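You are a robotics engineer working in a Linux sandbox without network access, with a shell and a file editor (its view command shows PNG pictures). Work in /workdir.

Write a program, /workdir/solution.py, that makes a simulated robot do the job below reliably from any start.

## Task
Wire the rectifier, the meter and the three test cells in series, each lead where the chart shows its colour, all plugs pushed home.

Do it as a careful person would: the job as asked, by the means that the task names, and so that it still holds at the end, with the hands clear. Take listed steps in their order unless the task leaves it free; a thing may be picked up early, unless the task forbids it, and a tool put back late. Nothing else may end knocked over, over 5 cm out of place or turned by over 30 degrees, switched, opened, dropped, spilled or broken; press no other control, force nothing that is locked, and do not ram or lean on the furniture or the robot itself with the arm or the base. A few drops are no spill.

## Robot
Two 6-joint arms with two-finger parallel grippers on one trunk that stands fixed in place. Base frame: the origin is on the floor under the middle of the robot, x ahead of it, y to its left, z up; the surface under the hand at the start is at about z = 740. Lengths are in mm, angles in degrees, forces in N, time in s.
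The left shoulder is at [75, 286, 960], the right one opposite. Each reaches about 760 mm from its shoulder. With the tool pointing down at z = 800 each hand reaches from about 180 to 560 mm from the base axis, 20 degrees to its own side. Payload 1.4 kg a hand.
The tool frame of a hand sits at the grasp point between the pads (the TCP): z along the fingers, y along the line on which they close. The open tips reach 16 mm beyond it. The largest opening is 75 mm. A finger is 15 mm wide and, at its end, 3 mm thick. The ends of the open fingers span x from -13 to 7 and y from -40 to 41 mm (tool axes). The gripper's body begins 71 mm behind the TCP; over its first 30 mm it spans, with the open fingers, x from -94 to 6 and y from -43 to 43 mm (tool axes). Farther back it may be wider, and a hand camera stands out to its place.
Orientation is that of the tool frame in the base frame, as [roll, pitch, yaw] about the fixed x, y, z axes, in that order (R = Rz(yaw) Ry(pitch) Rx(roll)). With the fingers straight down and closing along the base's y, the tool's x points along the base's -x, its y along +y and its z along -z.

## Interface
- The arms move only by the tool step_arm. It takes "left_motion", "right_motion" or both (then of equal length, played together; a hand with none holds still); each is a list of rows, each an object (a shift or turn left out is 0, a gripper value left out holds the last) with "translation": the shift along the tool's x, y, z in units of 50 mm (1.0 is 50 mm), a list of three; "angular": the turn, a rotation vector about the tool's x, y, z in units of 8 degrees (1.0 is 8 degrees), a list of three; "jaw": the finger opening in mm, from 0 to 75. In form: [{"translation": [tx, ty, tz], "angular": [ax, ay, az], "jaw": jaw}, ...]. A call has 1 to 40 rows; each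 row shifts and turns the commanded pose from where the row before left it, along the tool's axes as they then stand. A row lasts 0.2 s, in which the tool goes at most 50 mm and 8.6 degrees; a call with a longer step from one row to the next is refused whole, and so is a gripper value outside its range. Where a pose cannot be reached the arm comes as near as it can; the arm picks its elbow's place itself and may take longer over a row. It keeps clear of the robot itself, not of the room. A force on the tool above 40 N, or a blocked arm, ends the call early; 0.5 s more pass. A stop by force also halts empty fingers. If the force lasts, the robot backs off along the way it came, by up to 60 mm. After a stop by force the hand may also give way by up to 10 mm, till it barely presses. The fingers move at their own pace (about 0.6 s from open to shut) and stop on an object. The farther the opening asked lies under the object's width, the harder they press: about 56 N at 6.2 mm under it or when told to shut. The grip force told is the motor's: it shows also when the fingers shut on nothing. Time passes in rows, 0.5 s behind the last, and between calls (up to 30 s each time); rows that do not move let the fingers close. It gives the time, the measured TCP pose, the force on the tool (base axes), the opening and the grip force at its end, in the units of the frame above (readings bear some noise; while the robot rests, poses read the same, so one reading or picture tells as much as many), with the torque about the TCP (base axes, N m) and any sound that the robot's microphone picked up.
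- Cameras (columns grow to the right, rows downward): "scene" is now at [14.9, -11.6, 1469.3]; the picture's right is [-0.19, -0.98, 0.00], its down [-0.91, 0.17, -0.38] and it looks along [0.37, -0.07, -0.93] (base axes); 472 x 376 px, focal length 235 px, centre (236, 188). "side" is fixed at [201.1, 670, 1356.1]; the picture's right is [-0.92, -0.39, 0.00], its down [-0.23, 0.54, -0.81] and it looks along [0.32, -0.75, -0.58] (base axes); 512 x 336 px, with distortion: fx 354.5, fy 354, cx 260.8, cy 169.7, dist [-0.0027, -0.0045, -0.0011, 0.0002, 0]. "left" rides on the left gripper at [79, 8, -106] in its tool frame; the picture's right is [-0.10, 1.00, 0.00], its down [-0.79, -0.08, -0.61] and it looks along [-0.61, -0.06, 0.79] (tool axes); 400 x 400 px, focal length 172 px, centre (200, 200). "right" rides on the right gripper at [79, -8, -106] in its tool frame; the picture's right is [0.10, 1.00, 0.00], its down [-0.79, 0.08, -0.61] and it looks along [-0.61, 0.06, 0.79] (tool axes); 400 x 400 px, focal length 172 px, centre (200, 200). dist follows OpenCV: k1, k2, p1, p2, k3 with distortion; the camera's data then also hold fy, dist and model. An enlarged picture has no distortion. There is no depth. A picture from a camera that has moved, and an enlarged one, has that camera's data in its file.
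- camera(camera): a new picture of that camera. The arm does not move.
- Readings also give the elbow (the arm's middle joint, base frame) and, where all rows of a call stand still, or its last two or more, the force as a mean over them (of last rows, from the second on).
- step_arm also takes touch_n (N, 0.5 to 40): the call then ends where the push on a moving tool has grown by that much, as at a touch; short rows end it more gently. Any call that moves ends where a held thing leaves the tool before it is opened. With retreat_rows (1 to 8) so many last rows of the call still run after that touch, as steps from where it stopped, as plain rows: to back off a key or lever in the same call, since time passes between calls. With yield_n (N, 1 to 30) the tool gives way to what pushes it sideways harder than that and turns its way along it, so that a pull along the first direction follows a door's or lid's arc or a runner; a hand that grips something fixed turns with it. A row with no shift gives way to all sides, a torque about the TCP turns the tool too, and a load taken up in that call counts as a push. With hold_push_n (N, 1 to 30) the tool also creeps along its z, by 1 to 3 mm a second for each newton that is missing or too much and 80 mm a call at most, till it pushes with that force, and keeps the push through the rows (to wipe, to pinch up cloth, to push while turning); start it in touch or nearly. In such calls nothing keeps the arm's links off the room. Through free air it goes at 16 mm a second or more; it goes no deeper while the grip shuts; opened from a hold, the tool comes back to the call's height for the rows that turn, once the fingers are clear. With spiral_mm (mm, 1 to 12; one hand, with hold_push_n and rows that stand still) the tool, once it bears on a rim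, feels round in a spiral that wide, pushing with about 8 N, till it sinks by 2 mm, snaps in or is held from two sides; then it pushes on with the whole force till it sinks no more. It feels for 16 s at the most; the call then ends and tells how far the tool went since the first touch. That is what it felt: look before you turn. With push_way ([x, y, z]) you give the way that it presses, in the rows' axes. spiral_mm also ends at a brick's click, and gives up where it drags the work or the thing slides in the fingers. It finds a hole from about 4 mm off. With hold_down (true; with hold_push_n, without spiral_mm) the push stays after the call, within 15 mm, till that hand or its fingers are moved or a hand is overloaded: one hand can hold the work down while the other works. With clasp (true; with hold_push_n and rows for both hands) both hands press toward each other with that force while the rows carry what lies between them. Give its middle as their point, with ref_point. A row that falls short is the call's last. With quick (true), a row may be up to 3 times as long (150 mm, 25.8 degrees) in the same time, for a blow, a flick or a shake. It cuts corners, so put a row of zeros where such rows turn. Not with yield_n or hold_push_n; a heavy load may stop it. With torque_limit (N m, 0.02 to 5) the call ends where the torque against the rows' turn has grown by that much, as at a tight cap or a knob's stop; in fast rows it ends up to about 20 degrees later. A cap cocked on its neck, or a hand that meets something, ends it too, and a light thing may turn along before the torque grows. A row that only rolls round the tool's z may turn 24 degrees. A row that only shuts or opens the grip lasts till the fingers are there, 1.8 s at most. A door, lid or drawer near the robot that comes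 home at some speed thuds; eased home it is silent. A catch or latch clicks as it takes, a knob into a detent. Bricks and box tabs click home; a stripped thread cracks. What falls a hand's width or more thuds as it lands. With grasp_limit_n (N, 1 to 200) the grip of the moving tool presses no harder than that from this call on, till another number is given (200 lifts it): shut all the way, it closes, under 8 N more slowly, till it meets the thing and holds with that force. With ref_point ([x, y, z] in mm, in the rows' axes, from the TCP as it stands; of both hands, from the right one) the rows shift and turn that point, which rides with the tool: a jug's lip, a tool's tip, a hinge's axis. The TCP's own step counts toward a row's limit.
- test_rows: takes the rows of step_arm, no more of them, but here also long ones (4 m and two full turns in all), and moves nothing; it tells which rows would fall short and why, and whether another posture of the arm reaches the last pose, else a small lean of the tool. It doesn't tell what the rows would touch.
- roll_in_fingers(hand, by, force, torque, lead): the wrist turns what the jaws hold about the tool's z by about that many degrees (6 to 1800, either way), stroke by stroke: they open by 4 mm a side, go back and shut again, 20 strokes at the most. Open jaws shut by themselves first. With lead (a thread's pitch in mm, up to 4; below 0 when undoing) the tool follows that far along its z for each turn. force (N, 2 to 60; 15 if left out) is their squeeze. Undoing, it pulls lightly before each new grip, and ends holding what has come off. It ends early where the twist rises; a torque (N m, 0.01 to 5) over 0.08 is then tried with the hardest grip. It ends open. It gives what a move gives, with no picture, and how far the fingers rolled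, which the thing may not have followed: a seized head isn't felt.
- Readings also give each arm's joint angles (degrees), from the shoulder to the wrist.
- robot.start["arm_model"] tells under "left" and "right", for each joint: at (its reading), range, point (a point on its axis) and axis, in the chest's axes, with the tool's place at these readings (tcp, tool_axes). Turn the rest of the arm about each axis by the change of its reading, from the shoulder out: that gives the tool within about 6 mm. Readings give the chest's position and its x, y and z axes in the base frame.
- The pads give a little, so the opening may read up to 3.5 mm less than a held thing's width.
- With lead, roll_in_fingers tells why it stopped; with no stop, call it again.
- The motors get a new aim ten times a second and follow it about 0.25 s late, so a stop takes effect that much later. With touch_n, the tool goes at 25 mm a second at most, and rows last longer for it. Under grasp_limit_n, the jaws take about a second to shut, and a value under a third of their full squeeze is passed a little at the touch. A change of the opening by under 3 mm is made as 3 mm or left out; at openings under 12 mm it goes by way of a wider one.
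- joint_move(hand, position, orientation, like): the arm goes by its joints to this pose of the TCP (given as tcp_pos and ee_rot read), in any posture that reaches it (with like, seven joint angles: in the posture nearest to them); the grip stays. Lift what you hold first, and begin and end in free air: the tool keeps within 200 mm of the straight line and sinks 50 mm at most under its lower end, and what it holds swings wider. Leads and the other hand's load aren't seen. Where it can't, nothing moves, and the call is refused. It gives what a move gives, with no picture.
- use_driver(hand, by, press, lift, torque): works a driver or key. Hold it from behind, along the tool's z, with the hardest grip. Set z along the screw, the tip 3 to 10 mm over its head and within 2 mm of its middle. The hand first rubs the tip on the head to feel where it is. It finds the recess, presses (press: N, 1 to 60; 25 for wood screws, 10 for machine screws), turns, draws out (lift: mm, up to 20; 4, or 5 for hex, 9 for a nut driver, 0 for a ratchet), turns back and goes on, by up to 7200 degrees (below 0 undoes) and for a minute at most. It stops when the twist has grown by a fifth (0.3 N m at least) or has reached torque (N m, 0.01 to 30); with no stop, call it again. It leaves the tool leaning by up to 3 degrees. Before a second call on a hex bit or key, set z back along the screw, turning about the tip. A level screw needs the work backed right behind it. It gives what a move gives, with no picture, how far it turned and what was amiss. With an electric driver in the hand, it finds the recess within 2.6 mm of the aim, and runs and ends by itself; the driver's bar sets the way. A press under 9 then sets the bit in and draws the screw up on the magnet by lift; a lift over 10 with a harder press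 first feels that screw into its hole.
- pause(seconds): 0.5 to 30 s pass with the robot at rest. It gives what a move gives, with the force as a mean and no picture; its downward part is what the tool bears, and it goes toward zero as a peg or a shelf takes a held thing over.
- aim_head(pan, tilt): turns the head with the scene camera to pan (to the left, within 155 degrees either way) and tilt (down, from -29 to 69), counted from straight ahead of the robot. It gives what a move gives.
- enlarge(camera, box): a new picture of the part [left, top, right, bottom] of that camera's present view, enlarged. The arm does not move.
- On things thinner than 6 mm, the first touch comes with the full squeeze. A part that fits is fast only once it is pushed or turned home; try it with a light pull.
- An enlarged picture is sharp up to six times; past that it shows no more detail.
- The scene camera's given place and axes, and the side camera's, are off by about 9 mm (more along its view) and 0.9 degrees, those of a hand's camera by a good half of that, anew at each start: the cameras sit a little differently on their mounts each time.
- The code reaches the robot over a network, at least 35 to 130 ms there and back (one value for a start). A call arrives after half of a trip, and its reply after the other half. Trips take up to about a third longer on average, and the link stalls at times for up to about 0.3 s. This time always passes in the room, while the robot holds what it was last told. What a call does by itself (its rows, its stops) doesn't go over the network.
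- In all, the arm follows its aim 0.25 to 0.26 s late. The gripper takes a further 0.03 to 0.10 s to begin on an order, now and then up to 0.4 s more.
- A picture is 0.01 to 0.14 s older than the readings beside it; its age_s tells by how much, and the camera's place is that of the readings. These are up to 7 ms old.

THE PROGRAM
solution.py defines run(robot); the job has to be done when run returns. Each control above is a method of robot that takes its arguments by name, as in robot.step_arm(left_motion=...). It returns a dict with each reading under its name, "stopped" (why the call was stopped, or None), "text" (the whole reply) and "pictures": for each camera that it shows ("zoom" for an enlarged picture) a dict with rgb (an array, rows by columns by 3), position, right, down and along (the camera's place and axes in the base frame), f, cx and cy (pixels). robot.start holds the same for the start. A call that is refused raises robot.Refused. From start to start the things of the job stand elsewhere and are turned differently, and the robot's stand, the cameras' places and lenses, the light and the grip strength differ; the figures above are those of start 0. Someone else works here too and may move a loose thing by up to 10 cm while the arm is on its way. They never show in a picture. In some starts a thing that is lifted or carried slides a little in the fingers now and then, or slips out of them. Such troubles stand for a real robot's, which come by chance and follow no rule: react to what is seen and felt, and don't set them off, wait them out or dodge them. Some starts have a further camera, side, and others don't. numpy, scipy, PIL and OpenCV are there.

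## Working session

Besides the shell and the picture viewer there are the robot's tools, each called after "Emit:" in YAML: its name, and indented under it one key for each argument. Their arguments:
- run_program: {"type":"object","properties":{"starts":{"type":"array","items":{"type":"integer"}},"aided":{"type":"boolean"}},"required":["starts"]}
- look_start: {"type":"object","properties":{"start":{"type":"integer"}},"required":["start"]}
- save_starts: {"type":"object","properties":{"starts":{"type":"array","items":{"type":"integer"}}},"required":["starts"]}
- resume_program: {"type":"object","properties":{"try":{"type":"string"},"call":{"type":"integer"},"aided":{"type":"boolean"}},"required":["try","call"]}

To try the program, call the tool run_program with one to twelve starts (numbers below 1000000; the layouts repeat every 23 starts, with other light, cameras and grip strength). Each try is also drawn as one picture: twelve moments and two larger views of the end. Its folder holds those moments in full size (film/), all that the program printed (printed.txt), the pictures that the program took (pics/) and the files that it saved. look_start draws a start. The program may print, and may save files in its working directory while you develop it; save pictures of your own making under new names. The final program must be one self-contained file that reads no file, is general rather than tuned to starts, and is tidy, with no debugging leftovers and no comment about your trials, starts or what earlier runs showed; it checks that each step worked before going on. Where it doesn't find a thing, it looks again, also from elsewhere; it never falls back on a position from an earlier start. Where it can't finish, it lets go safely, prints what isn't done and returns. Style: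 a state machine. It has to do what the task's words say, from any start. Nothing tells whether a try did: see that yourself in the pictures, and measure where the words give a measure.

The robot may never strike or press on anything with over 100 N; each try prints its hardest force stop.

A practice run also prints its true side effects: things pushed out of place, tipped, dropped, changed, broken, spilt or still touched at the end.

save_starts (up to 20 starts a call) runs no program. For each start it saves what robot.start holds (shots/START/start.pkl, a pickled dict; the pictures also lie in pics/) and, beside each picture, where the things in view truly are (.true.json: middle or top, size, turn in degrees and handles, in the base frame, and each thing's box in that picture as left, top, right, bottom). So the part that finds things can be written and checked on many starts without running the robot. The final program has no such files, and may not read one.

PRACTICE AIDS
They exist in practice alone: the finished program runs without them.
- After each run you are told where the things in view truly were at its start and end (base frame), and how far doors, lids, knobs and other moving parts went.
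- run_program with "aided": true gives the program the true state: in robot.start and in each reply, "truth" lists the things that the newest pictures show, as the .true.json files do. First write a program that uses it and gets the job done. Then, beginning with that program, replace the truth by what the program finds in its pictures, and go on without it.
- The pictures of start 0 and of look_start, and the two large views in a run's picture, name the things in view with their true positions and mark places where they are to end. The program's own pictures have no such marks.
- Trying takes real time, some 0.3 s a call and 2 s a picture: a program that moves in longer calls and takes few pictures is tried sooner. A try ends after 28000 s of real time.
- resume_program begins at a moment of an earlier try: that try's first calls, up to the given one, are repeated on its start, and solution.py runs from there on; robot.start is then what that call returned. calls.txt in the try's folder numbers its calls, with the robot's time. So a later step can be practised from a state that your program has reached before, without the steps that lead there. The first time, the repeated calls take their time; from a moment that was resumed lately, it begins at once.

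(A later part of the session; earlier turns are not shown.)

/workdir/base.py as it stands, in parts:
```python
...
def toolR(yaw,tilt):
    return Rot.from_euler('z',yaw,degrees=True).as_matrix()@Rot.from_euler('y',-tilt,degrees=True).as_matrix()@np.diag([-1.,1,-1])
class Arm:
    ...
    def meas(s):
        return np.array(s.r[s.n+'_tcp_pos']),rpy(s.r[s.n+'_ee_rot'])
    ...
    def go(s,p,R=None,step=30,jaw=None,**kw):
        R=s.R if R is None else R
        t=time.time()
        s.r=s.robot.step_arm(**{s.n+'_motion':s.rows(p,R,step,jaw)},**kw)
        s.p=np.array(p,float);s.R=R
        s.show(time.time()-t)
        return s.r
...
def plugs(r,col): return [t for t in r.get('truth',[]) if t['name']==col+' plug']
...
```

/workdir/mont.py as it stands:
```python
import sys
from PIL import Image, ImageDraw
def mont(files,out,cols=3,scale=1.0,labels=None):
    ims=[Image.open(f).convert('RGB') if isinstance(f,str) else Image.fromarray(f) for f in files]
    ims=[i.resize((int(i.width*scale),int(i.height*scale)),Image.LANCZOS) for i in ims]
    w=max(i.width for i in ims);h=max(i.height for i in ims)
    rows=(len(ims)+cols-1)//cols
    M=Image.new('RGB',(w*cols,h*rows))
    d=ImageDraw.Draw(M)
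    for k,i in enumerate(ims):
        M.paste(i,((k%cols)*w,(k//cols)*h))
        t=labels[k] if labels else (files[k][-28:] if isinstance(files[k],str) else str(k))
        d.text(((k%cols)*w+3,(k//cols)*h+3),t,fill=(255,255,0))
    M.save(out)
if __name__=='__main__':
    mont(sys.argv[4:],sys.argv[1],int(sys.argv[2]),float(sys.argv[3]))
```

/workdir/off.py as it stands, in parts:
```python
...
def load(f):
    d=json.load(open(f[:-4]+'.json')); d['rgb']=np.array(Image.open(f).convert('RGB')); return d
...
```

View /workdir/v/a.png

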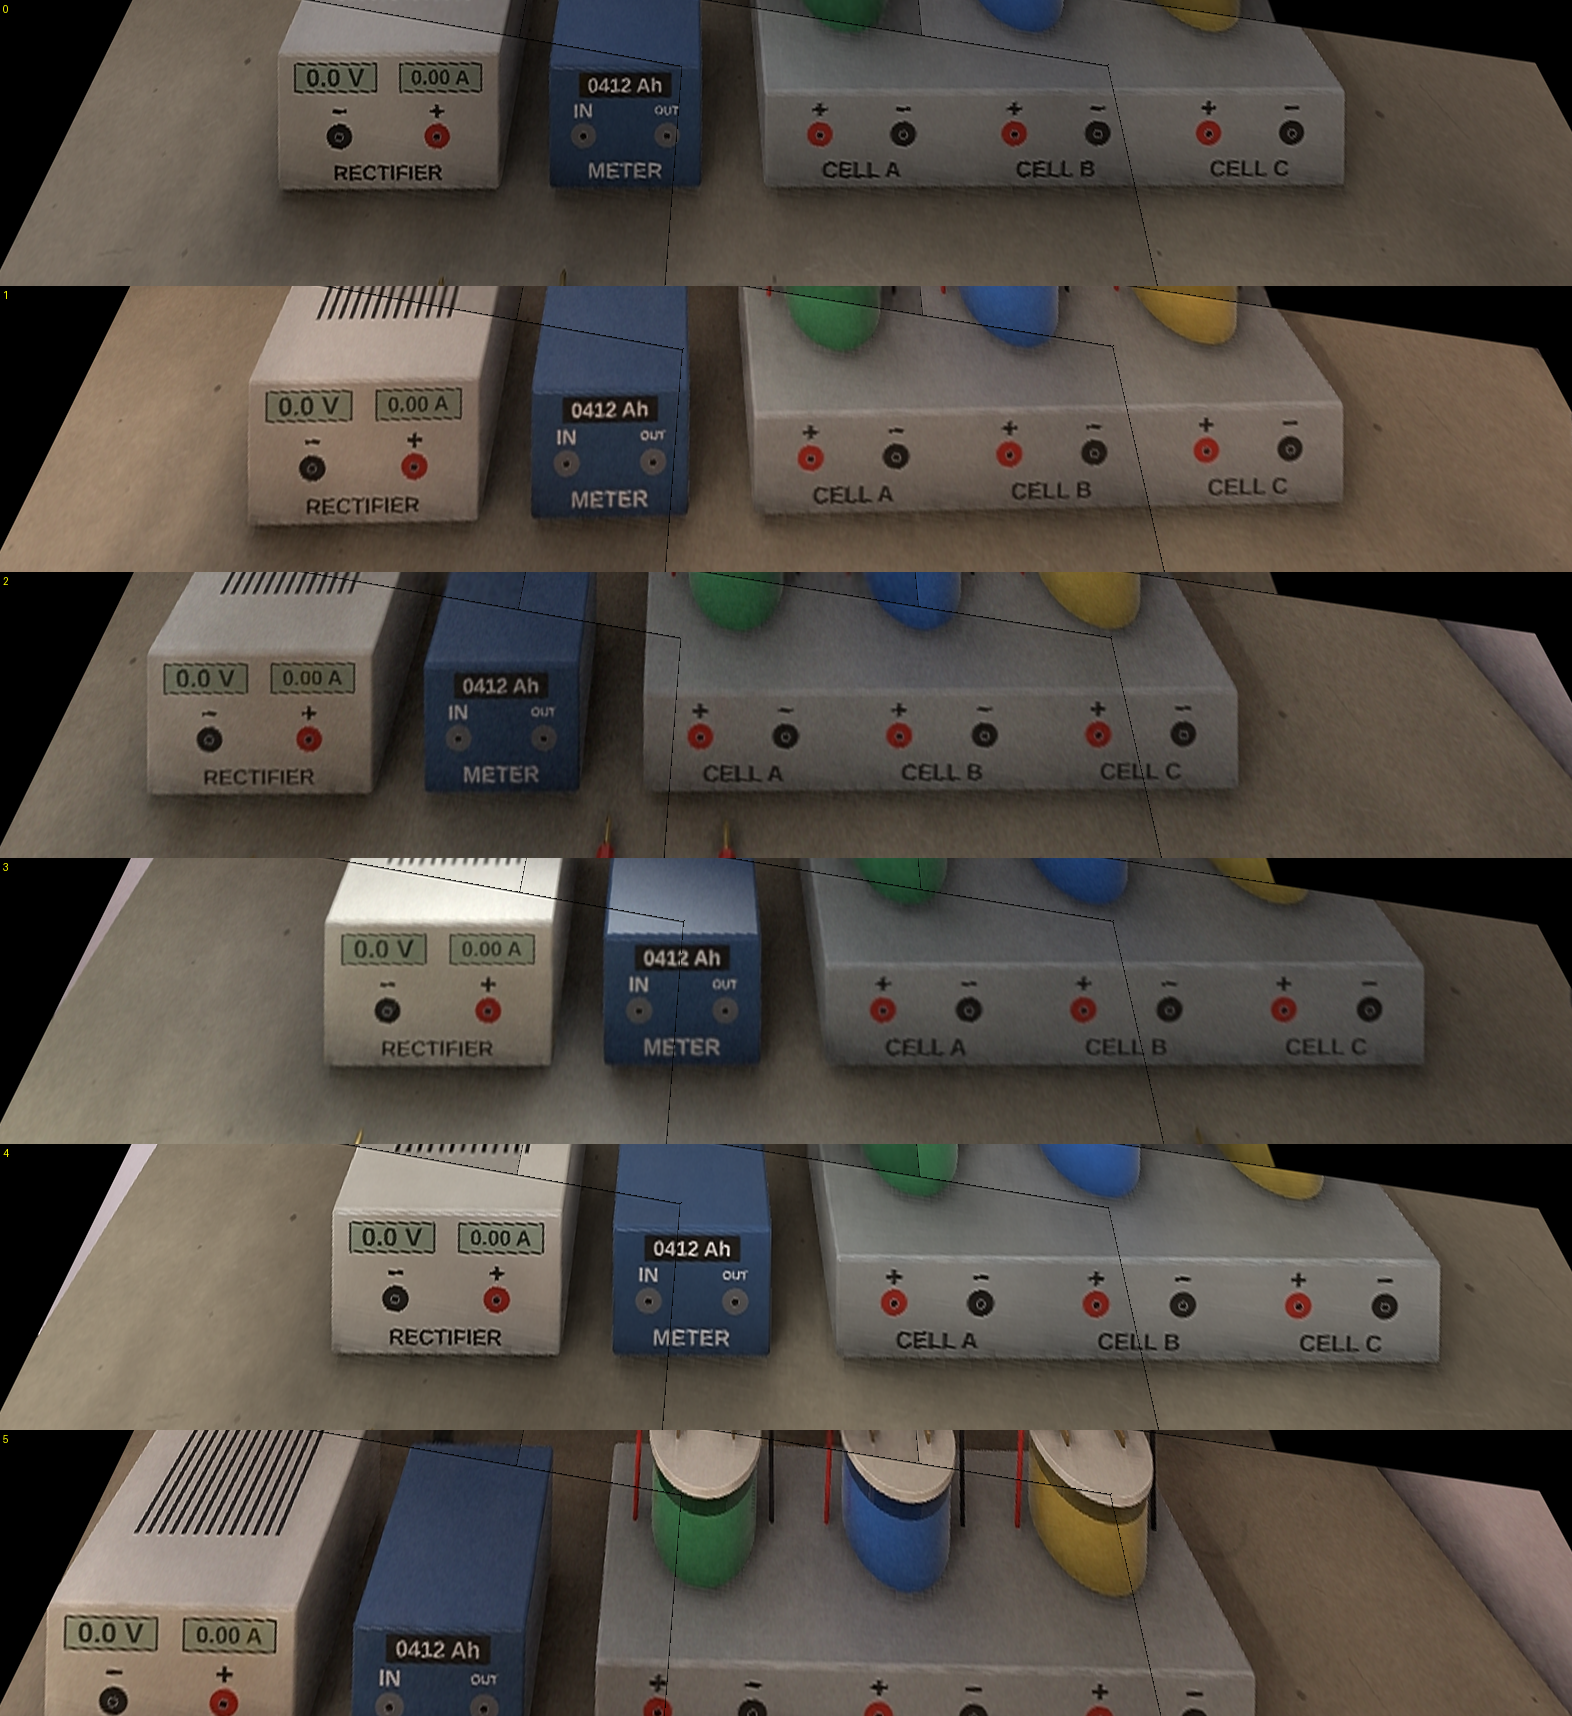

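```bash
cd /workdir
cat base.py > solution.py; cat >> solution.py <<'E'
def run(robot):
    L=Arm(robot,'left');R=Arm(robot,'right');Arm.show=lambda s,t=0:None
    f=open('log.txt','w',buffering=1)
    R.go([250,-470,1000],toolR(0,0));robot.aim_head(pan=5,tilt=56)
    def look(tag):
        r=robot.enlarge(camera='scene',box=[120,90,330,300])
        if 'side' in robot.start['pictures']: robot.camera(camera='side')
        print(tag,L.meas()[0],[(t['centre'],t['yaw']+90,t['tilt']) for t in plugs(r,'yellow')],[t['corners'] for t in r['truth'] if t['name']=='yellow lead'],file=f)
    t=max(plugs(robot.start,'yellow'),key=lambda t:t['centre'][1])
    yaw=t['yaw']+90;d=np.array([np.cos(np.radians(yaw)),np.sin(np.radians(yaw)),0]);g=np.array(t['centre'])-d*18;g[2]=757.8
    L.go(g+[0,0,100],toolR(yaw,38),jaw=30);L.go(g+[0,0,25]);e=L.meas()[0]-L.p
    L.go(g+[0,0,25]-e);L.go(g-e-[0,0,2],step=8);L.go(L.p,jaw=0)
    look('grasp')
    for z in(840,920,1000,1080):
        L.go([g[0],g[1]-20,z],toolR(0,38),step=20);look('z%d'%z)
    L.go([440,330,1080],step=15);robot.pause(seconds=2);look('moved')
    for p in([440,330,1010],[420,330,960],[380,335,900],[350,350,850],[360,390,810],[410,410,795],[440,410,792]):
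        L.go(p,step=15);look(str(p))
E
```

```text
(no output)
```

Emit:
run_program:
  starts: [0]
  aided: true

```text
start 0: the program ran to its end; ended at 35 s after 46 calls; force stops 0; side effects: tc yellow lead a is still touched; picture: runs/013_start0/film.png
truly, at the start (base frame, mm): red lead middle [322.0, 43.0, 743.0]; red plug middle [408.0, 66.0, 746.0], turned -101.0 degrees; red plug middle [392.0, -12.0, 746.0], turned -101.0 degrees; yellow lead middle [328.0, 192.0, 743.0]; yellow plug middle [413.0, 220.0, 746.0], turned -98.0 degrees; yellow plug middle [401.0, 141.0, 746.0], turned -98.0 degrees; green lead middle [252.0, -296.0, 743.0]; green plug middle [310.0, -228.0, 746.0], turned -66.0 degrees; green plug middle [342.0, -301.0, 746.0], turned -66.0 degrees; blue lead middle [344.0, -92.0, 743.0]; blue plug middle [426.0, -57.0, 746.0], turned -94.0 degrees; blue plug middle [422.0, -137.0, 746.0], turned -94.0 degrees; black lead middle [200.0, -76.0, 633.0]; black plug middle [313.0, -400.0, 746.0], turned -117.0 degrees; black plug middle [301.0, 259.0, 746.0], turned -56.0 degrees
truly, at the end (base frame, mm): red lead middle [322.0, 43.0, 743.0]; red plug middle [408.0, 66.0, 746.0], turned -101.0 degrees; red plug middle [392.0, -12.0, 746.0], turned -101.0 degrees; yellow lead middle [350.0, 382.0, 756.0]; yellow plug middle [454.0, 407.0, 781.0], turned -90.0 degrees; yellow plug middle [381.0, 294.0, 746.0], turned -127.0 degrees; green lead middle [252.0, -296.0, 743.0]; green plug middle [310.0, -228.0, 746.0], turned -66.0 degrees; green plug middle [342.0, -301.0, 746.0], turned -66.0 degrees; blue lead middle [344.0, -92.0, 743.0]; blue plug middle [426.0, -57.0, 746.0], turned -94.0 degrees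; blue plug middle [422.0, -137.0, 746.0], turned -94.0 degrees; black lead middle [200.0, -76.0, 633.0]; black plug middle [313.0, -400.0, 746.0], turned -117.0 degrees; black plug middle [301.0, 259.0, 746.0], turned -56.0 degrees
```

```bash
cd /workdir && cat runs/013_start0/log.txt; python3 mont.py v/a.png 5 0.8 $(ls runs/013_start0/pics/*side.png | tail -13) ; ls runs/013_start0/pics/*.png | wc -l
```

```text
grasp [396.4 222.5 756.5] [([413.0, 222.0, 746.0], -8.0, 90), ([401.0, 141.0, 746.0], -8.0, 90)] [[[303.0, 225.0, 742.0], [300.0, 166.0, 742.0], [375.0, 145.0, 746.0], [387.0, 225.0, 746.0]]]
z840 [393.  204.2 839.2] [([410.0, 207.0, 826.0], 0.0, 89), ([401.0, 136.0, 746.0], -8.0, 90)] [[[300.0, 203.0, 798.0], [298.0, 166.0, 760.0], [375.0, 140.0, 746.0], [384.0, 207.0, 827.0]]]
z920 [394.4 202.5 915.1] [([411.0, 205.0, 902.0], 0.0, 89), ([403.0, 137.0, 752.0], -74.0, 66)] [[[312.0, 200.0, 855.0], [315.0, 176.0, 806.0], [380.0, 145.0, 763.0], [385.0, 205.0, 902.0]]]
z1000 [394.8 200.6 995.4] [([412.0, 202.0, 982.0], 0.0, 89), ([370.0, 158.0, 766.0], 227.0, 25)] [[[332.0, 206.0, 928.0], [328.0, 202.0, 899.0], [361.0, 164.0, 789.0], [386.0, 202.0, 982.0]]]
z1080 [ 394.3  202.2 1079.7] [([411.0, 202.0, 1067.0], 0.0, 90), ([342.0, 174.0, 842.0], 216.0, 14)] [[[385.0, 202.0, 1067.0], [325.0, 209.0, 980.0], [338.0, 179.0, 868.0], [385.0, 202.0, 1067.0]]]
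moved [ 437.2  329.1 1078.2] [([454.0, 329.0, 1065.0], 0.0, 89), ([378.0, 302.0, 842.0], 216.0, 13)] [[[428.0, 329.0, 1065.0], [365.0, 337.0, 979.0], [374.0, 307.0, 867.0], [428.0, 329.0, 1065.0]]]
[440, 330, 1010] [ 439.6  329.7 1006.9] [([456.0, 330.0, 993.0], 0.0, 89), ([381.0, 300.0, 772.0], 220.0, 15)] [[[430.0, 330.0, 994.0], [365.0, 337.0, 909.0], [377.0, 305.0, 797.0], [430.0, 330.0, 994.0]]]
[420, 330, 960] [420.5 328.5 957.7] [([436.0, 328.0, 944.0], 0.0, 89), ([371.0, 306.0, 761.0], 233.0, 43)] [[[321.0, 345.0, 877.0], [319.0, 339.0, 841.0], [410.0, 328.0, 944.0], [410.0, 328.0, 944.0]]]
[380, 335, 900] [379.8 333.9 898.7] [([396.0, 333.0, 885.0], 0.0, 89), ([375.0, 295.0, 749.0], -61.0, 75)] [[[284.0, 333.0, 839.0], [282.0, 315.0, 797.0], [350.0, 297.0, 756.0], [370.0, 332.0, 885.0]]]
[350, 350, 850] [349.6 349.7 851.3] [([366.0, 348.0, 838.0], 0.0, 89), ([374.0, 297.0, 746.0], -1.0, 90)] [[[261.0, 344.0, 800.0], [265.0, 314.0, 761.0], [348.0, 298.0, 746.0], [340.0, 348.0, 838.0]]]
[360, 390, 810] [356.3 385.6 808.8] [([372.0, 382.0, 796.0], 0.0, 89), ([374.0, 300.0, 746.0], -1.0, 90)] [[[346.0, 382.0, 796.0], [267.0, 372.0, 770.0], [271.0, 317.0, 746.0], [348.0, 300.0, 746.0]]]
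[410, 410, 795] [406.3 408.4 792.6] [([422.0, 405.0, 780.0], 0.0, 89), ([377.0, 298.0, 746.0], -22.0, 90)] [[[314.0, 408.0, 759.0], [292.0, 350.0, 743.0], [353.0, 308.0, 746.0], [396.0, 405.0, 780.0]]]
[440, 410, 792] [438.  409.6 793.1] [([454.0, 407.0, 781.0], 0.0, 90), ([381.0, 294.0, 746.0], -37.0, 90)] [[[351.0, 419.0, 761.0], [311.0, 366.0, 743.0], [360.0, 310.0, 746.0], [428.0, 407.0, 781.0]]]
30
```

View /workdir/v/a.png

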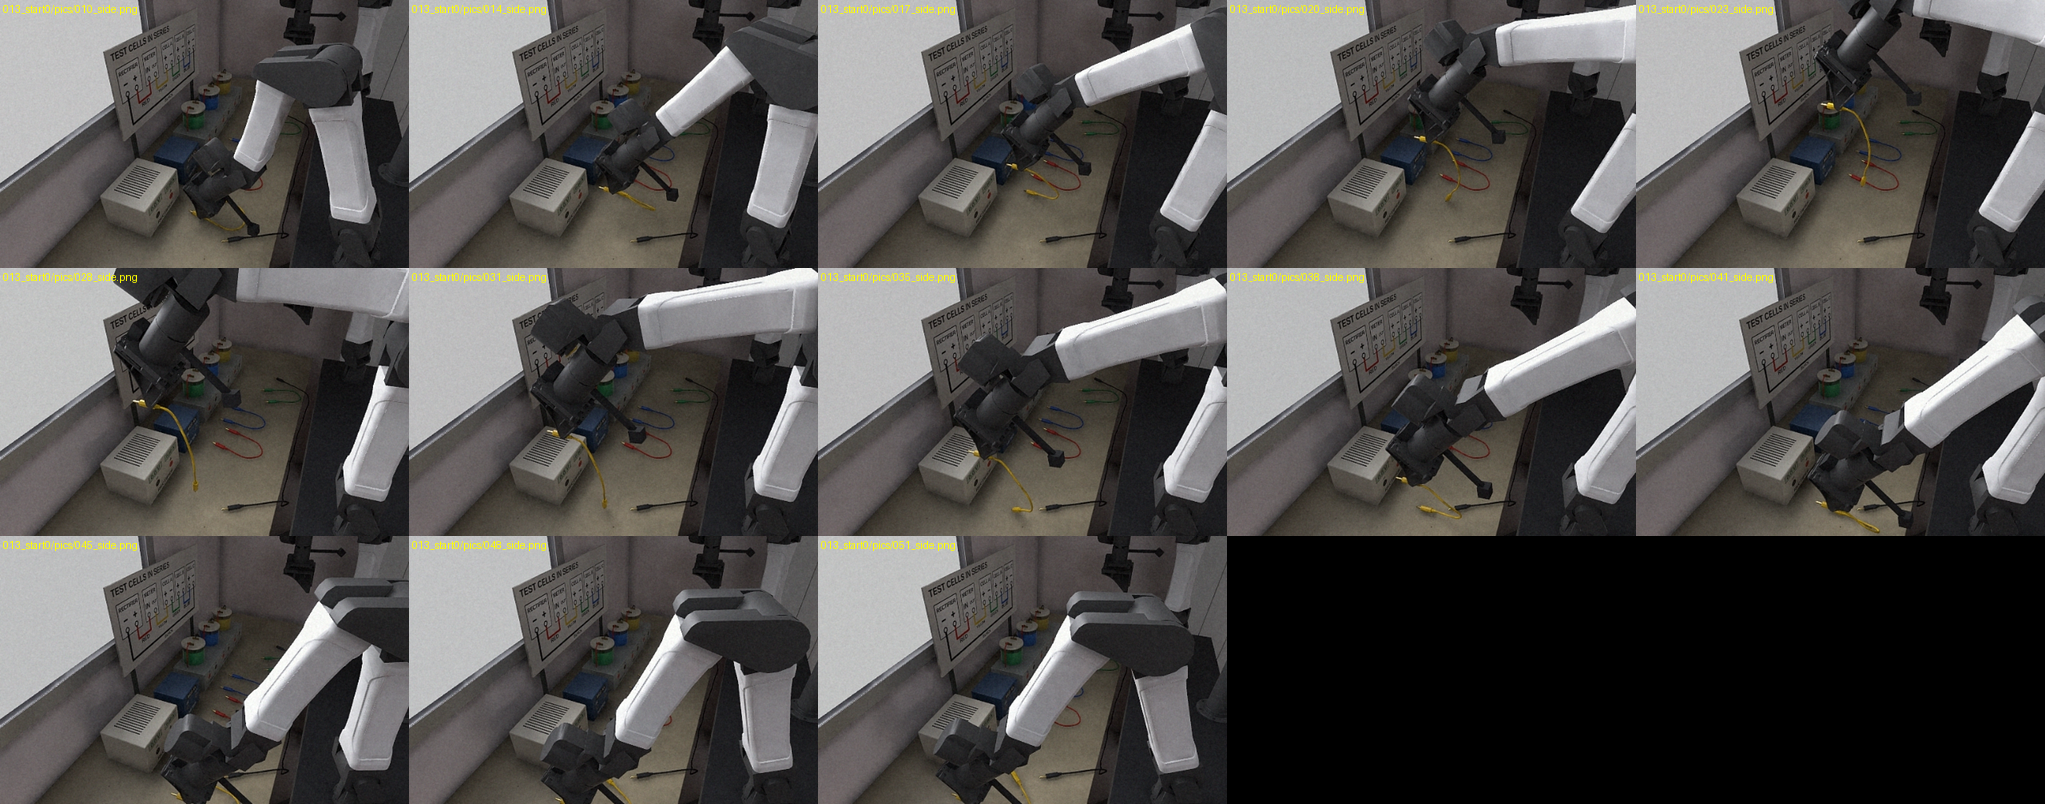

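```bash
cd /workdir
python3 - <<'E'
import pickle,numpy as np
log,am,T=pickle.load(open('/workdir/runs/012_start3/log.pkl','rb'))
for i in (12,13):
    r=log[i][2];print({k:r[k] for k in r if k.startswith('left')},[t for t in r['truth'] if t['name']=='black plug'])
print(log[1][2]['text']); print({k:(v if k!='rgb' else v.shape) for k,v in log[1][3].items()})
E
cat base.py > solution.py; cat >> solution.py <<'E'
def run(robot):
    L=Arm(robot,'left');R=Arm(robot,'right');Arm.show=lambda s,t=0:None
    f=open('log.txt','w',buffering=1)
    L.go([270,450,1000],toolR(0,0));R.go([250,-470,1000],toolR(0,0))
    robot.aim_head(pan=-8,tilt=56)
    log=[]
    def shot(cam,box=None):
        r=robot.enlarge(camera=cam,box=box) if box else robot.camera(camera=cam)
        log.append((cam,box,{k:v for k,v in r.items() if k!='pictures'},list(r['pictures'].values())[0]))
        return r
    r=shot('scene');c=r['pictures']['scene']
    Rc=np.array([c['right'],c['down'],c['along']]).T
    def box(P,half):
        q=(np.array(P)-c['position'])@Rc;u=q[:2]/q[2]*c['f']+[c['cx'],c['cy']];h=half*c['f']/q[2]
        return [int(u[0]-h),int(u[1]-h*.8),int(u[0]+h),int(u[1]+h*.8)]
    for y in(290,-80,-450): shot('scene',box([430,y,750],270))
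    shot('scene',box([720,-80,1020],330))
    for A,s in((L,1),(R,-1)):
        A.go([340,s*300,900],toolR(0,20),jaw=60);shot(A.n,[140,130,260,250]);A.go(A.p,jaw=20);A.go(A.p);shot(A.n,[140,130,260,250])
    pickle.dump((log,robot.start['arm_model'],robot.start['truth']),open('log.pkl','wb'))
    for p,yaw,tilt in(([239,413,758],41,38),([306,273,758],29,38),([540,0,792],0,38),([540,-60,792],0,38),([450,-70,758],-26,38),([400,200,758],150,38),([400,200,1075],0,38)):
        rv=Rot.from_matrix(L.R.T@toolR(yaw,tilt)).as_rotvec()
        t=time.time()
        r=robot.test_rows(left_motion=[dict(translation=list(L.R.T@(np.array(p)-L.p)/50),angular=list(np.degrees(rv)/8))])
        print(p,yaw,tilt,time.time()-t,{k:v for k,v in r.items() if k!='truth'},file=f)
E
```

```text
{} [{'name': 'black plug', 'centre': [376.0, -386.0, 746.0], 'size': [11.0, 11.0, 56.0], 'yaw': -104.0, 'tilt': 90, 'foot_top_z': [738.0, 754.0]}, {'name': 'black plug', 'centre': [324.0, 283.0, 746.0], 'size': [11.0, 11.0, 56.0], 'yaw': -61.0, 'tilt': 90, 'foot_top_z': [738.0, 754.0]}]
{} [{'name': 'black plug', 'centre': [376.0, -386.0, 746.0], 'size': [11.0, 11.0, 56.0], 'yaw': -104.0, 'tilt': 90, 'foot_top_z': [738.0, 754.0]}, {'name': 'black plug', 'centre': [324.0, 283.0, 746.0], 'size': [11.0, 11.0, 56.0], 'yaw': -61.0, 'tilt': 90, 'foot_top_z': [738.0, 754.0]}]
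4.48 times; it has an f, cx and cy of its own
{'position': array([  31.3,  -10.9, 1483.7]), 'right': array([-0.14  , -0.9902,  0.    ]), 'down': array([-0.8215,  0.1161, -0.5582]), 'along': array([ 0.5527, -0.0781, -0.8297]), 'f': 906.2, 'cx': 556.0, 'cy': 67.1, 'age_s': 0.122, 'rgb': (376, 472, 3)}
```

Emit:
run_program:
  starts: [100,101,102,103,104,105,106,107,108,109,110,111]
  aided: true

```text
start 100: the program ran to its end; ended at 18 s after 25 calls; force stops 0; side effects: none; picture: runs/014_start100/film.png
truly, at the start (base frame, mm): red lead middle [352.0, 14.0, 743.0]; red plug middle [423.0, 68.0, 746.0], turned -79.0 degrees; red plug middle [438.0, -11.0, 746.0], turned -79.0 degrees; yellow lead middle [301.0, 115.0, 743.0]; yellow plug middle [345.0, 193.0, 746.0], turned -57.0 degrees; yellow plug middle [390.0, 126.0, 746.0], turned -56.0 degrees; green lead middle [336.0, -378.0, 743.0]; green plug middle [397.0, -312.0, 746.0], turned -69.0 degrees; green plug middle [425.0, -387.0, 746.0], turned -69.0 degrees; blue lead middle [301.0, -152.0, 743.0]; blue plug middle [388.0, -134.0, 746.0], turned -105.0 degrees; blue plug middle [368.0, -211.0, 746.0], turned -105.0 degrees; black lead middle [255.0, -67.0, 742.0]; black plug middle [361.0, -438.0, 746.0], turned -96.0 degrees; black plug middle [441.0, 272.0, 746.0], turned -96.0 degrees
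truly, at the end (base frame, mm): red lead middle [352.0, 14.0, 743.0]; red plug middle [423.0, 68.0, 746.0], turned -79.0 degrees; red plug middle [438.0, -11.0, 746.0], turned -79.0 degrees; yellow lead middle [301.0, 115.0, 743.0]; yellow plug middle [345.0, 193.0, 746.0], turned -57.0 degrees; yellow plug middle [390.0, 126.0, 746.0], turned -56.0 degrees; green lead middle [336.0, -378.0, 743.0]; green plug middle [397.0, -312.0, 746.0], turned -69.0 degrees; green plug middle [425.0, -387.0, 746.0], turned -69.0 degrees; blue lead middle [301.0, -152.0, 743.0]; blue plug middle [388.0, -134.0, 746.0], turned -105.0 degrees; blue plug middle [368.0, -211.0, 746.0], turned -105.0 degrees; black lead middle [255.0, -67.0, 742.0]; black plug middle [361.0, -438.0, 746.0], turned -96.0 degrees; black plug middle [441.0, 272.0, 746.0], turned -96.0 degrees

start 101: the program ran to its end; ended at 14 s after 25 calls; force stops 0; side effects: none; picture: runs/014_start101/film.png
truly, at the start (base frame, mm): red lead middle [419.0, 21.0, 743.0]; red plug middle [500.0, 54.0, 746.0], turned -92.0 degrees; red plug middle [498.0, -26.0, 746.0], turned -92.0 degrees; yellow lead middle [396.0, 284.0, 743.0]; yellow plug middle [485.0, 295.0, 746.0], turned -110.0 degrees; yellow plug middle [458.0, 219.0, 746.0], turned -110.0 degrees; green lead middle [391.0, -215.0, 743.0]; green plug middle [474.0, -184.0, 746.0], turned -97.0 degrees; green plug middle [465.0, -264.0, 746.0], turned -97.0 degrees; blue lead middle [314.0, -72.0, 743.0]; blue plug middle [379.0, -15.0, 746.0], turned -79.0 degrees; blue plug middle [404.0, -90.0, 746.0], turned -76.0 degrees; black lead middle [278.0, -7.0, 714.0]; black plug middle [478.0, -337.0, 746.0], turned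 -85.0 degrees; black plug middle [378.0, 367.0, 746.0], turned -72.0 degrees
truly, at the end (base frame, mm): red lead middle [419.0, 21.0, 743.0]; red plug middle [500.0, 54.0, 746.0], turned -92.0 degrees; red plug middle [498.0, -26.0, 746.0], turned -92.0 degrees; yellow lead middle [396.0, 284.0, 743.0]; yellow plug middle [485.0, 295.0, 746.0], turned -110.0 degrees; yellow plug middle [458.0, 219.0, 746.0], turned -110.0 degrees; green lead middle [391.0, -215.0, 743.0]; green plug middle [474.0, -184.0, 746.0], turned -97.0 degrees; green plug middle [465.0, -264.0, 746.0], turned -97.0 degrees; blue lead middle [314.0, -72.0, 743.0]; blue plug middle [379.0, -15.0, 746.0], turned -79.0 degrees; blue plug middle [404.0, -90.0, 746.0], turned -76.0 degrees; black lead middle [278.0, -7.0, 714.0]; black plug middle [478.0, -337.0, 746.0], turned -85.0 degrees; black plug middle [378.0, 367.0, 746.0], turned -72.0 degrees

start 102: the program ran to its end; ended at 15 s after 25 calls; force stops 0; side effects: none; picture: runs/014_start102/film.png
truly, at the start (base frame, mm): red lead middle [400.0, 28.0, 743.0]; red plug middle [489.0, 34.0, 746.0], turned -113.0 degrees; red plug middle [458.0, -40.0, 746.0], turned -113.0 degrees; yellow lead middle [366.0, 156.0, 743.0]; yellow plug middle [433.0, 215.0, 746.0], turned -75.0 degrees; yellow plug middle [453.0, 138.0, 746.0], turned -75.0 degrees; green lead middle [296.0, -360.0, 743.0]; green plug middle [345.0, -285.0, 746.0], turned -60.0 degrees; green plug middle [385.0, -354.0, 746.0], turned -60.0 degrees; blue lead middle [390.0, -121.0, 743.0]; blue plug middle [473.0, -88.0, 746.0], turned -95.0 degrees; blue plug middle [466.0, -168.0, 746.0], turned -95.0 degrees; black lead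 middle [303.0, -77.0, 742.0]; black plug middle [411.0, -448.0, 746.0], turned -96.0 degrees; black plug middle [489.0, 263.0, 746.0], turned -96.0 degrees
truly, at the end (base frame, mm): red lead middle [400.0, 28.0, 743.0]; red plug middle [489.0, 34.0, 746.0], turned -113.0 degrees; red plug middle [458.0, -40.0, 746.0], turned -113.0 degrees; yellow lead middle [366.0, 156.0, 743.0]; yellow plug middle [433.0, 215.0, 746.0], turned -75.0 degrees; yellow plug middle [453.0, 138.0, 746.0], turned -75.0 degrees; green lead middle [296.0, -360.0, 743.0]; green plug middle [345.0, -285.0, 746.0], turned -60.0 degrees; green plug middle [385.0, -354.0, 746.0], turned -60.0 degrees; blue lead middle [390.0, -121.0, 743.0]; blue plug middle [473.0, -88.0, 746.0], turned -95.0 degrees; blue plug middle [466.0, -168.0, 746.0], turned -95.0 degrees; black lead middle [303.0, -77.0, 742.0]; black plug middle [411.0, -448.0, 746.0], turned -96.0 degrees; black plug middle [489.0, 263.0, 746.0], turned -96.0 degrees

start 103: the program ran to its end; ended at 16 s after 25 calls; force stops 0; side effects: none; picture: runs/014_start103/film.png
truly, at the start (base frame, mm): red lead middle [337.0, 125.0, 743.0]; red plug middle [426.0, 113.0, 746.0], turned -125.0 degrees; red plug middle [381.0, 47.0, 746.0], turned -125.0 degrees; yellow lead middle [370.0, 245.0, 743.0]; yellow plug middle [450.0, 284.0, 746.0], turned -90.0 degrees; yellow plug middle [450.0, 204.0, 746.0], turned -90.0 degrees; green lead middle [298.0, -215.0, 743.0]; green plug middle [387.0, -226.0, 746.0], turned -124.0 degrees; green plug middle [342.0, -292.0, 746.0], turned -124.0 degrees; blue lead middle [331.0, -112.0, 743.0]; blue plug middle [412.0, -73.0, 746.0], turned -91.0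 degrees; blue plug middle [411.0, -153.0, 746.0], turned -91.0 degrees; black lead middle [239.0, 0.0, 622.0]; black plug middle [301.0, -359.0, 746.0], turned -136.0 degrees; black plug middle [353.0, 327.0, 746.0], turned -61.0 degrees
truly, at the end (base frame, mm): red lead middle [337.0, 125.0, 743.0]; red plug middle [426.0, 113.0, 746.0], turned -125.0 degrees; red plug middle [381.0, 47.0, 746.0], turned -125.0 degrees; yellow lead middle [370.0, 245.0, 743.0]; yellow plug middle [450.0, 284.0, 746.0], turned -90.0 degrees; yellow plug middle [450.0, 204.0, 746.0], turned -90.0 degrees; green lead middle [298.0, -215.0, 743.0]; green plug middle [387.0, -226.0, 746.0], turned -124.0 degrees; green plug middle [342.0, -292.0, 746.0], turned -124.0 degrees; blue lead middle [331.0, -112.0, 743.0]; blue plug middle [412.0, -73.0, 746.0], turned -91.0 degrees; blue plug middle [411.0, -153.0, 746.0], turned -91.0 degrees; black lead middle [239.0, 0.0, 622.0]; black plug middle [301.0, -359.0, 746.0], turned -136.0 degrees; black plug middle [353.0, 327.0, 746.0], turned -61.0 degrees

start 104: the program ran to its end; ended at 16 s after 25 calls; force stops 0; side effects: none; picture: runs/014_start104/film.png
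truly, at the start (base frame, mm): red lead middle [334.0, -40.0, 743.0]; red plug middle [421.0, -19.0, 746.0], turned -103.0 degrees; red plug middle [403.0, -97.0, 746.0], turned -103.0 degrees; yellow lead middle [278.0, 114.0, 743.0]; yellow plug middle [360.0, 147.0, 746.0], turned -94.0 degrees; yellow plug middle [354.0, 68.0, 746.0], turned -94.0 degrees; green lead middle [243.0, -409.0, 743.0]; green plug middle [326.0, -380.0, 746.0], turned -96.0 degrees; green plug middle [319.0, -459.0, 746.0], turned -97.0 degrees; blue lead middle [259.0, -233.0, 743.0]; blue plug middle [336.0, -187.0, 746.0], turned -86.0 degrees; blue plug middle [342.0, -267.0, 746.0], turned -86.0 degrees; black lead middle [202.0, -151.0, 639.0]; black plug middle [318.0, -487.0, 746.0], turned -112.0 degrees; black plug middle [301.0, 196.0, 746.0], turned -59.0 degrees
truly, at the end (base frame, mm): red lead middle [334.0, -40.0, 743.0]; red plug middle [421.0, -19.0, 746.0], turned -103.0 degrees; red plug middle [403.0, -97.0, 746.0], turned -103.0 degrees; yellow lead middle [278.0, 114.0, 743.0]; yellow plug middle [360.0, 147.0, 746.0], turned -94.0 degrees; yellow plug middle [354.0, 68.0, 746.0], turned -94.0 degrees; green lead middle [243.0, -409.0, 743.0]; green plug middle [326.0, -380.0, 746.0], turned -96.0 degrees; green plug middle [319.0, -459.0, 746.0], turned -97.0 degrees; blue lead middle [259.0, -233.0, 743.0]; blue plug middle [336.0, -187.0, 746.0], turned -86.0 degrees; blue plug middle [342.0, -267.0, 746.0], turned -86.0 degrees; black lead middle [202.0, -151.0, 639.0]; black plug middle [318.0, -487.0, 746.0], turned -112.0 degrees; black plug middle [301.0, 196.0, 746.0], turned -59.0 degrees

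start 105: the program ran to its end; ended at 16 s after 25 calls; force stops 0; side effects: none; picture: runs/014_start105/film.png
truly, at the start (base frame, mm): red lead middle [384.0, -9.0, 743.0]; red plug middle [430.0, 67.0, 746.0], turned -58.0 degrees; red plug middle [473.0, -1.0, 746.0], turned -58.0 degrees; yellow lead middle [353.0, 234.0, 743.0]; yellow plug middle [441.0, 226.0, 746.0], turned -122.0 degrees; yellow plug middle [400.0, 158.0, 746.0], turned -122.0 degrees; green lead middle [330.0, -295.0, 743.0]; green plug middle [408.0, -250.0, 746.0], turned -86.0 degrees; green plug middle [413.0, -330.0, 746.0], turned -86.0 degrees; blue lead middle [304.0, -110.0, 743.0]; blue plug middle [392.0, -97.0, 746.0], turned -108.0 degrees; blue plug middle [368.0, -173.0, 746.0], turned -107.0 degrees; black lead middle [290.0, -29.0, 740.0]; black plug middle [394.0, -402.0, 746.0], turned -97.0 degrees; black plug middle [482.0, 307.0, 746.0], turned -97.0 degrees
truly, at the end (base frame, mm): red lead middle [384.0, -9.0, 743.0]; red plug middle [430.0, 67.0, 746.0], turned -58.0 degrees; red plug middle [473.0, -1.0, 746.0], turned -58.0 degrees; yellow lead middle [353.0, 234.0, 743.0]; yellow plug middle [441.0, 226.0, 746.0], turned -122.0 degrees; yellow plug middle [400.0, 158.0, 746.0], turned -122.0 degrees; green lead middle [330.0, -295.0, 743.0]; green plug middle [408.0, -250.0, 746.0], turned -86.0 degrees; green plug middle [413.0, -330.0, 746.0], turned -86.0 degrees; blue lead middle [304.0, -110.0, 743.0]; blue plug middle [392.0, -97.0, 746.0], turned -108.0 degrees; blue plug middle [368.0, -173.0, 746.0], turned -107.0 degrees; black lead middle [290.0, -29.0, 740.0]; black plug middle [394.0, -402.0, 746.0], turned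 -97.0 degrees; black plug middle [482.0, 307.0, 746.0], turned -97.0 degrees

start 106: the program ran to its end; ended at 16 s after 25 calls; force stops 0; side effects: none; picture: runs/014_start106/film.png
truly, at the start (base frame, mm): red lead middle [319.0, -51.0, 743.0]; red plug middle [397.0, -8.0, 746.0], turned -88.0 degrees; red plug middle [401.0, -88.0, 746.0], turned -88.0 degrees; yellow lead middle [375.0, 106.0, 743.0]; yellow plug middle [464.0, 106.0, 746.0], turned -116.0 degrees; yellow plug middle [429.0, 34.0, 746.0], turned -116.0 degrees; green lead middle [399.0, -409.0, 743.0]; green plug middle [450.0, -335.0, 746.0], turned -61.0 degrees; green plug middle [488.0, -405.0, 746.0], turned -61.0 degrees; blue lead middle [344.0, -162.0, 743.0]; blue plug middle [434.0, -162.0, 746.0], turned -117.0 degrees; blue plug middle [398.0, -233.0, 746.0], turned -116.0 degrees; black lead middle [281.0, -136.0, 725.0]; black plug middle [484.0, -466.0, 746.0], turned -81.0 degrees; black plug middle [373.0, 237.0, 746.0], turned -80.0 degrees
truly, at the end (base frame, mm): red lead middle [319.0, -51.0, 743.0]; red plug middle [397.0, -8.0, 746.0], turned -88.0 degrees; red plug middle [401.0, -88.0, 746.0], turned -88.0 degrees; yellow lead middle [375.0, 106.0, 743.0]; yellow plug middle [464.0, 106.0, 746.0], turned -116.0 degrees; yellow plug middle [429.0, 34.0, 746.0], turned -116.0 degrees; green lead middle [399.0, -409.0, 743.0]; green plug middle [450.0, -335.0, 746.0], turned -61.0 degrees; green plug middle [488.0, -405.0, 746.0], turned -61.0 degrees; blue lead middle [344.0, -162.0, 743.0]; blue plug middle [434.0, -162.0, 746.0], turned -117.0 degrees; blue plug middle [398.0, -233.0, 746.0], turned -116.0 degrees;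 black lead middle [281.0, -136.0, 725.0]; black plug middle [484.0, -466.0, 746.0], turned -81.0 degrees; black plug middle [373.0, 237.0, 746.0], turned -80.0 degrees

start 107: the program ran to its end; ended at 15 s after 25 calls; force stops 0; side effects: none; picture: runs/014_start107/film.png
truly, at the start (base frame, mm): red lead middle [311.0, 2.0, 743.0]; red plug middle [358.0, 78.0, 746.0], turned -58.0 degrees; red plug middle [401.0, 11.0, 746.0], turned -58.0 degrees; yellow lead middle [415.0, 73.0, 743.0]; yellow plug middle [495.0, 113.0, 746.0], turned -90.0 degrees; yellow plug middle [496.0, 33.0, 746.0], turned -90.0 degrees; green lead middle [406.0, -341.0, 743.0]; green plug middle [492.0, -316.0, 746.0], turned -100.0 degrees; green plug middle [478.0, -395.0, 746.0], turned -100.0 degrees; blue lead middle [348.0, -192.0, 743.0]; blue plug middle [405.0, -123.0, 746.0], turned -67.0 degrees; blue plug middle [437.0, -197.0, 746.0], turned -66.0 degrees; black lead middle [246.0, -67.0, 640.0]; black plug middle [376.0, -398.0, 746.0], turned -112.0 degrees; black plug middle [343.0, 271.0, 746.0], turned -69.0 degrees
truly, at the end (base frame, mm): red lead middle [311.0, 2.0, 743.0]; red plug middle [358.0, 78.0, 746.0], turned -58.0 degrees; red plug middle [401.0, 11.0, 746.0], turned -58.0 degrees; yellow lead middle [415.0, 73.0, 743.0]; yellow plug middle [495.0, 113.0, 746.0], turned -90.0 degrees; yellow plug middle [496.0, 33.0, 746.0], turned -90.0 degrees; green lead middle [406.0, -341.0, 743.0]; green plug middle [492.0, -316.0, 746.0], turned -100.0 degrees; green plug middle [478.0, -395.0, 746.0], turned -100.0 degrees; blue lead middle [348.0, -192.0, 743.0]; blue plug middle [405.0, -123.0, 746.0], turned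 -67.0 degrees; blue plug middle [437.0, -197.0, 746.0], turned -66.0 degrees; black lead middle [246.0, -67.0, 640.0]; black plug middle [376.0, -398.0, 746.0], turned -112.0 degrees; black plug middle [343.0, 271.0, 746.0], turned -69.0 degrees

start 108: the program ran to its end; ended at 16 s after 25 calls; force stops 0; side effects: none; picture: runs/014_start108/film.png
truly, at the start (base frame, mm): red lead middle [369.0, 33.0, 743.0]; red plug middle [444.0, 81.0, 746.0], turned -84.0 degrees; red plug middle [453.0, 2.0, 746.0], turned -84.0 degrees; yellow lead middle [411.0, 282.0, 743.0]; yellow plug middle [498.0, 319.0, 746.0], turned -101.0 degrees; yellow plug middle [482.0, 240.0, 746.0], turned -101.0 degrees; green lead middle [304.0, -232.0, 746.0]; green plug middle [387.0, -233.0, 746.0], turned -118.0 degrees; green plug middle [369.0, -290.0, 746.0], turned -107.0 degrees; blue lead middle [330.0, -131.0, 743.0]; blue plug middle [410.0, -92.0, 746.0], turned -90.0 degrees; blue plug middle [410.0, -172.0, 746.0], turned -90.0 degrees; black lead middle [292.0, -55.0, 741.0]; black plug middle [480.0, -392.0, 746.0], turned -83.0 degrees; black plug middle [395.0, 318.0, 746.0], turned -83.0 degrees
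truly, at the end (base frame, mm): red lead middle [369.0, 33.0, 743.0]; red plug middle [444.0, 81.0, 746.0], turned -84.0 degrees; red plug middle [453.0, 2.0, 746.0], turned -84.0 degrees; yellow lead middle [411.0, 282.0, 743.0]; yellow plug middle [498.0, 319.0, 746.0], turned -101.0 degrees; yellow plug middle [482.0, 240.0, 746.0], turned -101.0 degrees; green lead middle [304.0, -232.0, 746.0]; green plug middle [387.0, -233.0, 746.0], turned -118.0 degrees; green plug middle [369.0, -290.0, 746.0], turned -107.0 degrees; blue lead middle [330.0, -131.0, 743.0]; blue plug middle [410.0, -92.0, 746.0], turned -90.0 degrees; blue plug middle [410.0, -172.0, 746.0], turned -90.0 degrees; black lead middle [292.0, -55.0, 741.0]; black plug middle [480.0, -392.0, 746.0], turned -83.0 degrees; black plug middle [395.0, 318.0, 746.0], turned -83.0 degrees

start 109: the program ran to its end; ended at 15 s after 25 calls; force stops 0; side effects: none; picture: runs/014_start109/film.png
truly, at the start (base frame, mm): red lead middle [380.0, -56.0, 743.0]; red plug middle [467.0, -35.0, 746.0], turned -103.0 degrees; red plug middle [449.0, -113.0, 746.0], turned -103.0 degrees; yellow lead middle [334.0, 97.0, 744.0]; yellow plug middle [400.0, 156.0, 746.0], turned -74.0 degrees; yellow plug middle [423.0, 82.0, 746.0], turned -75.0 degrees; green lead middle [395.0, -355.0, 743.0]; green plug middle [484.0, -347.0, 746.0], turned -111.0 degrees; green plug middle [455.0, -421.0, 746.0], turned -111.0 degrees; blue lead middle [345.0, -186.0, 743.0]; blue plug middle [432.0, -166.0, 746.0], turned -105.0 degrees; blue plug middle [413.0, -244.0, 746.0], turned -103.0 degrees; black lead middle [322.0, -162.0, 743.0]; black plug middle [465.0, -526.0, 746.0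], turned -91.0 degrees; black plug middle [482.0, 189.0, 746.0], turned -91.0 degrees
truly, at the end (base frame, mm): red lead middle [380.0, -56.0, 743.0]; red plug middle [467.0, -35.0, 746.0], turned -103.0 degrees; red plug middle [449.0, -113.0, 746.0], turned -103.0 degrees; yellow lead middle [334.0, 97.0, 744.0]; yellow plug middle [400.0, 156.0, 746.0], turned -74.0 degrees; yellow plug middle [423.0, 82.0, 746.0], turned -75.0 degrees; green lead middle [395.0, -355.0, 743.0]; green plug middle [484.0, -347.0, 746.0], turned -111.0 degrees; green plug middle [455.0, -421.0, 746.0], turned -111.0 degrees; blue lead middle [345.0, -186.0, 743.0]; blue plug middle [432.0, -166.0, 746.0], turned -105.0 degrees; blue plug middle [413.0, -244.0, 746.0], turned -103.0 degrees; black lead middle [322.0, -162.0, 743.0]; black plug middle [465.0, -526.0, 746.0], turned -91.0 degrees; black plug middle [482.0, 189.0, 746.0], turned -91.0 degrees

start 110: the program ran to its end; ended at 16 s after 25 calls; force stops 0; side effects: none; picture: runs/014_start110/film.png
truly, at the start (base frame, mm): red lead middle [261.0, -2.0, 743.0]; red plug middle [308.0, 72.0, 746.0], turned -59.0 degrees; red plug middle [350.0, 7.0, 746.0], turned -59.0 degrees; yellow lead middle [315.0, 138.0, 743.0]; yellow plug middle [378.0, 202.0, 746.0], turned -71.0 degrees; yellow plug middle [404.0, 126.0, 746.0], turned -71.0 degrees; green lead middle [309.0, -318.0, 743.0]; green plug middle [364.0, -247.0, 746.0], turned -64.0 degrees; green plug middle [399.0, -319.0, 746.0], turned -64.0 degrees; blue lead middle [285.0, -82.0, 743.0]; blue plug middle [374.0, -67.0, 746.0], turned -107.0 degrees; blue plug middle [349.0, -142.0, 746.0], turned -104.0 degrees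; black lead middle [214.0, -9.0, 685.0]; black plug middle [319.0, -376.0, 746.0], turned -113.0 degrees; black plug middle [391.0, 332.0, 746.0], turned -74.0 degrees
truly, at the end (base frame, mm): red lead middle [261.0, -2.0, 743.0]; red plug middle [308.0, 72.0, 746.0], turned -59.0 degrees; red plug middle [350.0, 7.0, 746.0], turned -59.0 degrees; yellow lead middle [315.0, 138.0, 743.0]; yellow plug middle [378.0, 202.0, 746.0], turned -71.0 degrees; yellow plug middle [404.0, 126.0, 746.0], turned -71.0 degrees; green lead middle [309.0, -318.0, 743.0]; green plug middle [364.0, -247.0, 746.0], turned -64.0 degrees; green plug middle [399.0, -319.0, 746.0], turned -64.0 degrees; blue lead middle [285.0, -82.0, 743.0]; blue plug middle [374.0, -67.0, 746.0], turned -107.0 degrees; blue plug middle [349.0, -142.0, 746.0], turned -104.0 degrees; black lead middle [214.0, -9.0, 685.0]; black plug middle [319.0, -376.0, 746.0], turned -113.0 degrees; black plug middle [391.0, 332.0, 746.0], turned -74.0 degrees

start 111: the program ran to its end; ended at 16 s after 25 calls; force stops 0; side effects: none; picture: runs/014_start111/film.png
truly, at the start (base frame, mm): red lead middle [304.0, 77.0, 746.0]; red plug middle [365.0, 143.0, 746.0], turned -68.0 degrees; red plug middle [392.0, 68.0, 746.0], turned -69.0 degrees; yellow lead middle [380.0, 181.0, 743.0]; yellow plug middle [454.0, 211.0, 746.0], turned -85.0 degrees; yellow plug middle [461.0, 131.0, 746.0], turned -85.0 degrees; green lead middle [352.0, -252.0, 743.0]; green plug middle [427.0, -203.0, 746.0], turned -84.0 degrees; green plug middle [436.0, -283.0, 746.0], turned -84.0 degrees; blue lead middle [310.0, -105.0, 746.0]; blue plug middle [395.0, -82.0, 746.0], turned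 -103.0 degrees; blue plug middle [383.0, -158.0, 746.0], turned -100.0 degrees; black lead middle [318.0, 18.0, 742.0]; black plug middle [478.0, -334.0, 746.0], turned -88.0 degrees; black plug middle [451.0, 381.0, 746.0], turned -88.0 degrees
truly, at the end (base frame, mm): red lead middle [304.0, 77.0, 746.0]; red plug middle [365.0, 143.0, 746.0], turned -68.0 degrees; red plug middle [392.0, 68.0, 746.0], turned -69.0 degrees; yellow lead middle [380.0, 181.0, 743.0]; yellow plug middle [454.0, 211.0, 746.0], turned -85.0 degrees; yellow plug middle [461.0, 131.0, 746.0], turned -85.0 degrees; green lead middle [352.0, -252.0, 743.0]; green plug middle [427.0, -203.0, 746.0], turned -84.0 degrees; green plug middle [436.0, -283.0, 746.0], turned -84.0 degrees; blue lead middle [310.0, -105.0, 746.0]; blue plug middle [395.0, -82.0, 746.0], turned -103.0 degrees; blue plug middle [383.0, -158.0, 746.0], turned -100.0 degrees; black lead middle [318.0, 18.0, 742.0]; black plug middle [478.0, -334.0, 746.0], turned -88.0 degrees; black plug middle [451.0, 381.0, 746.0], turned -88.0 degrees
```

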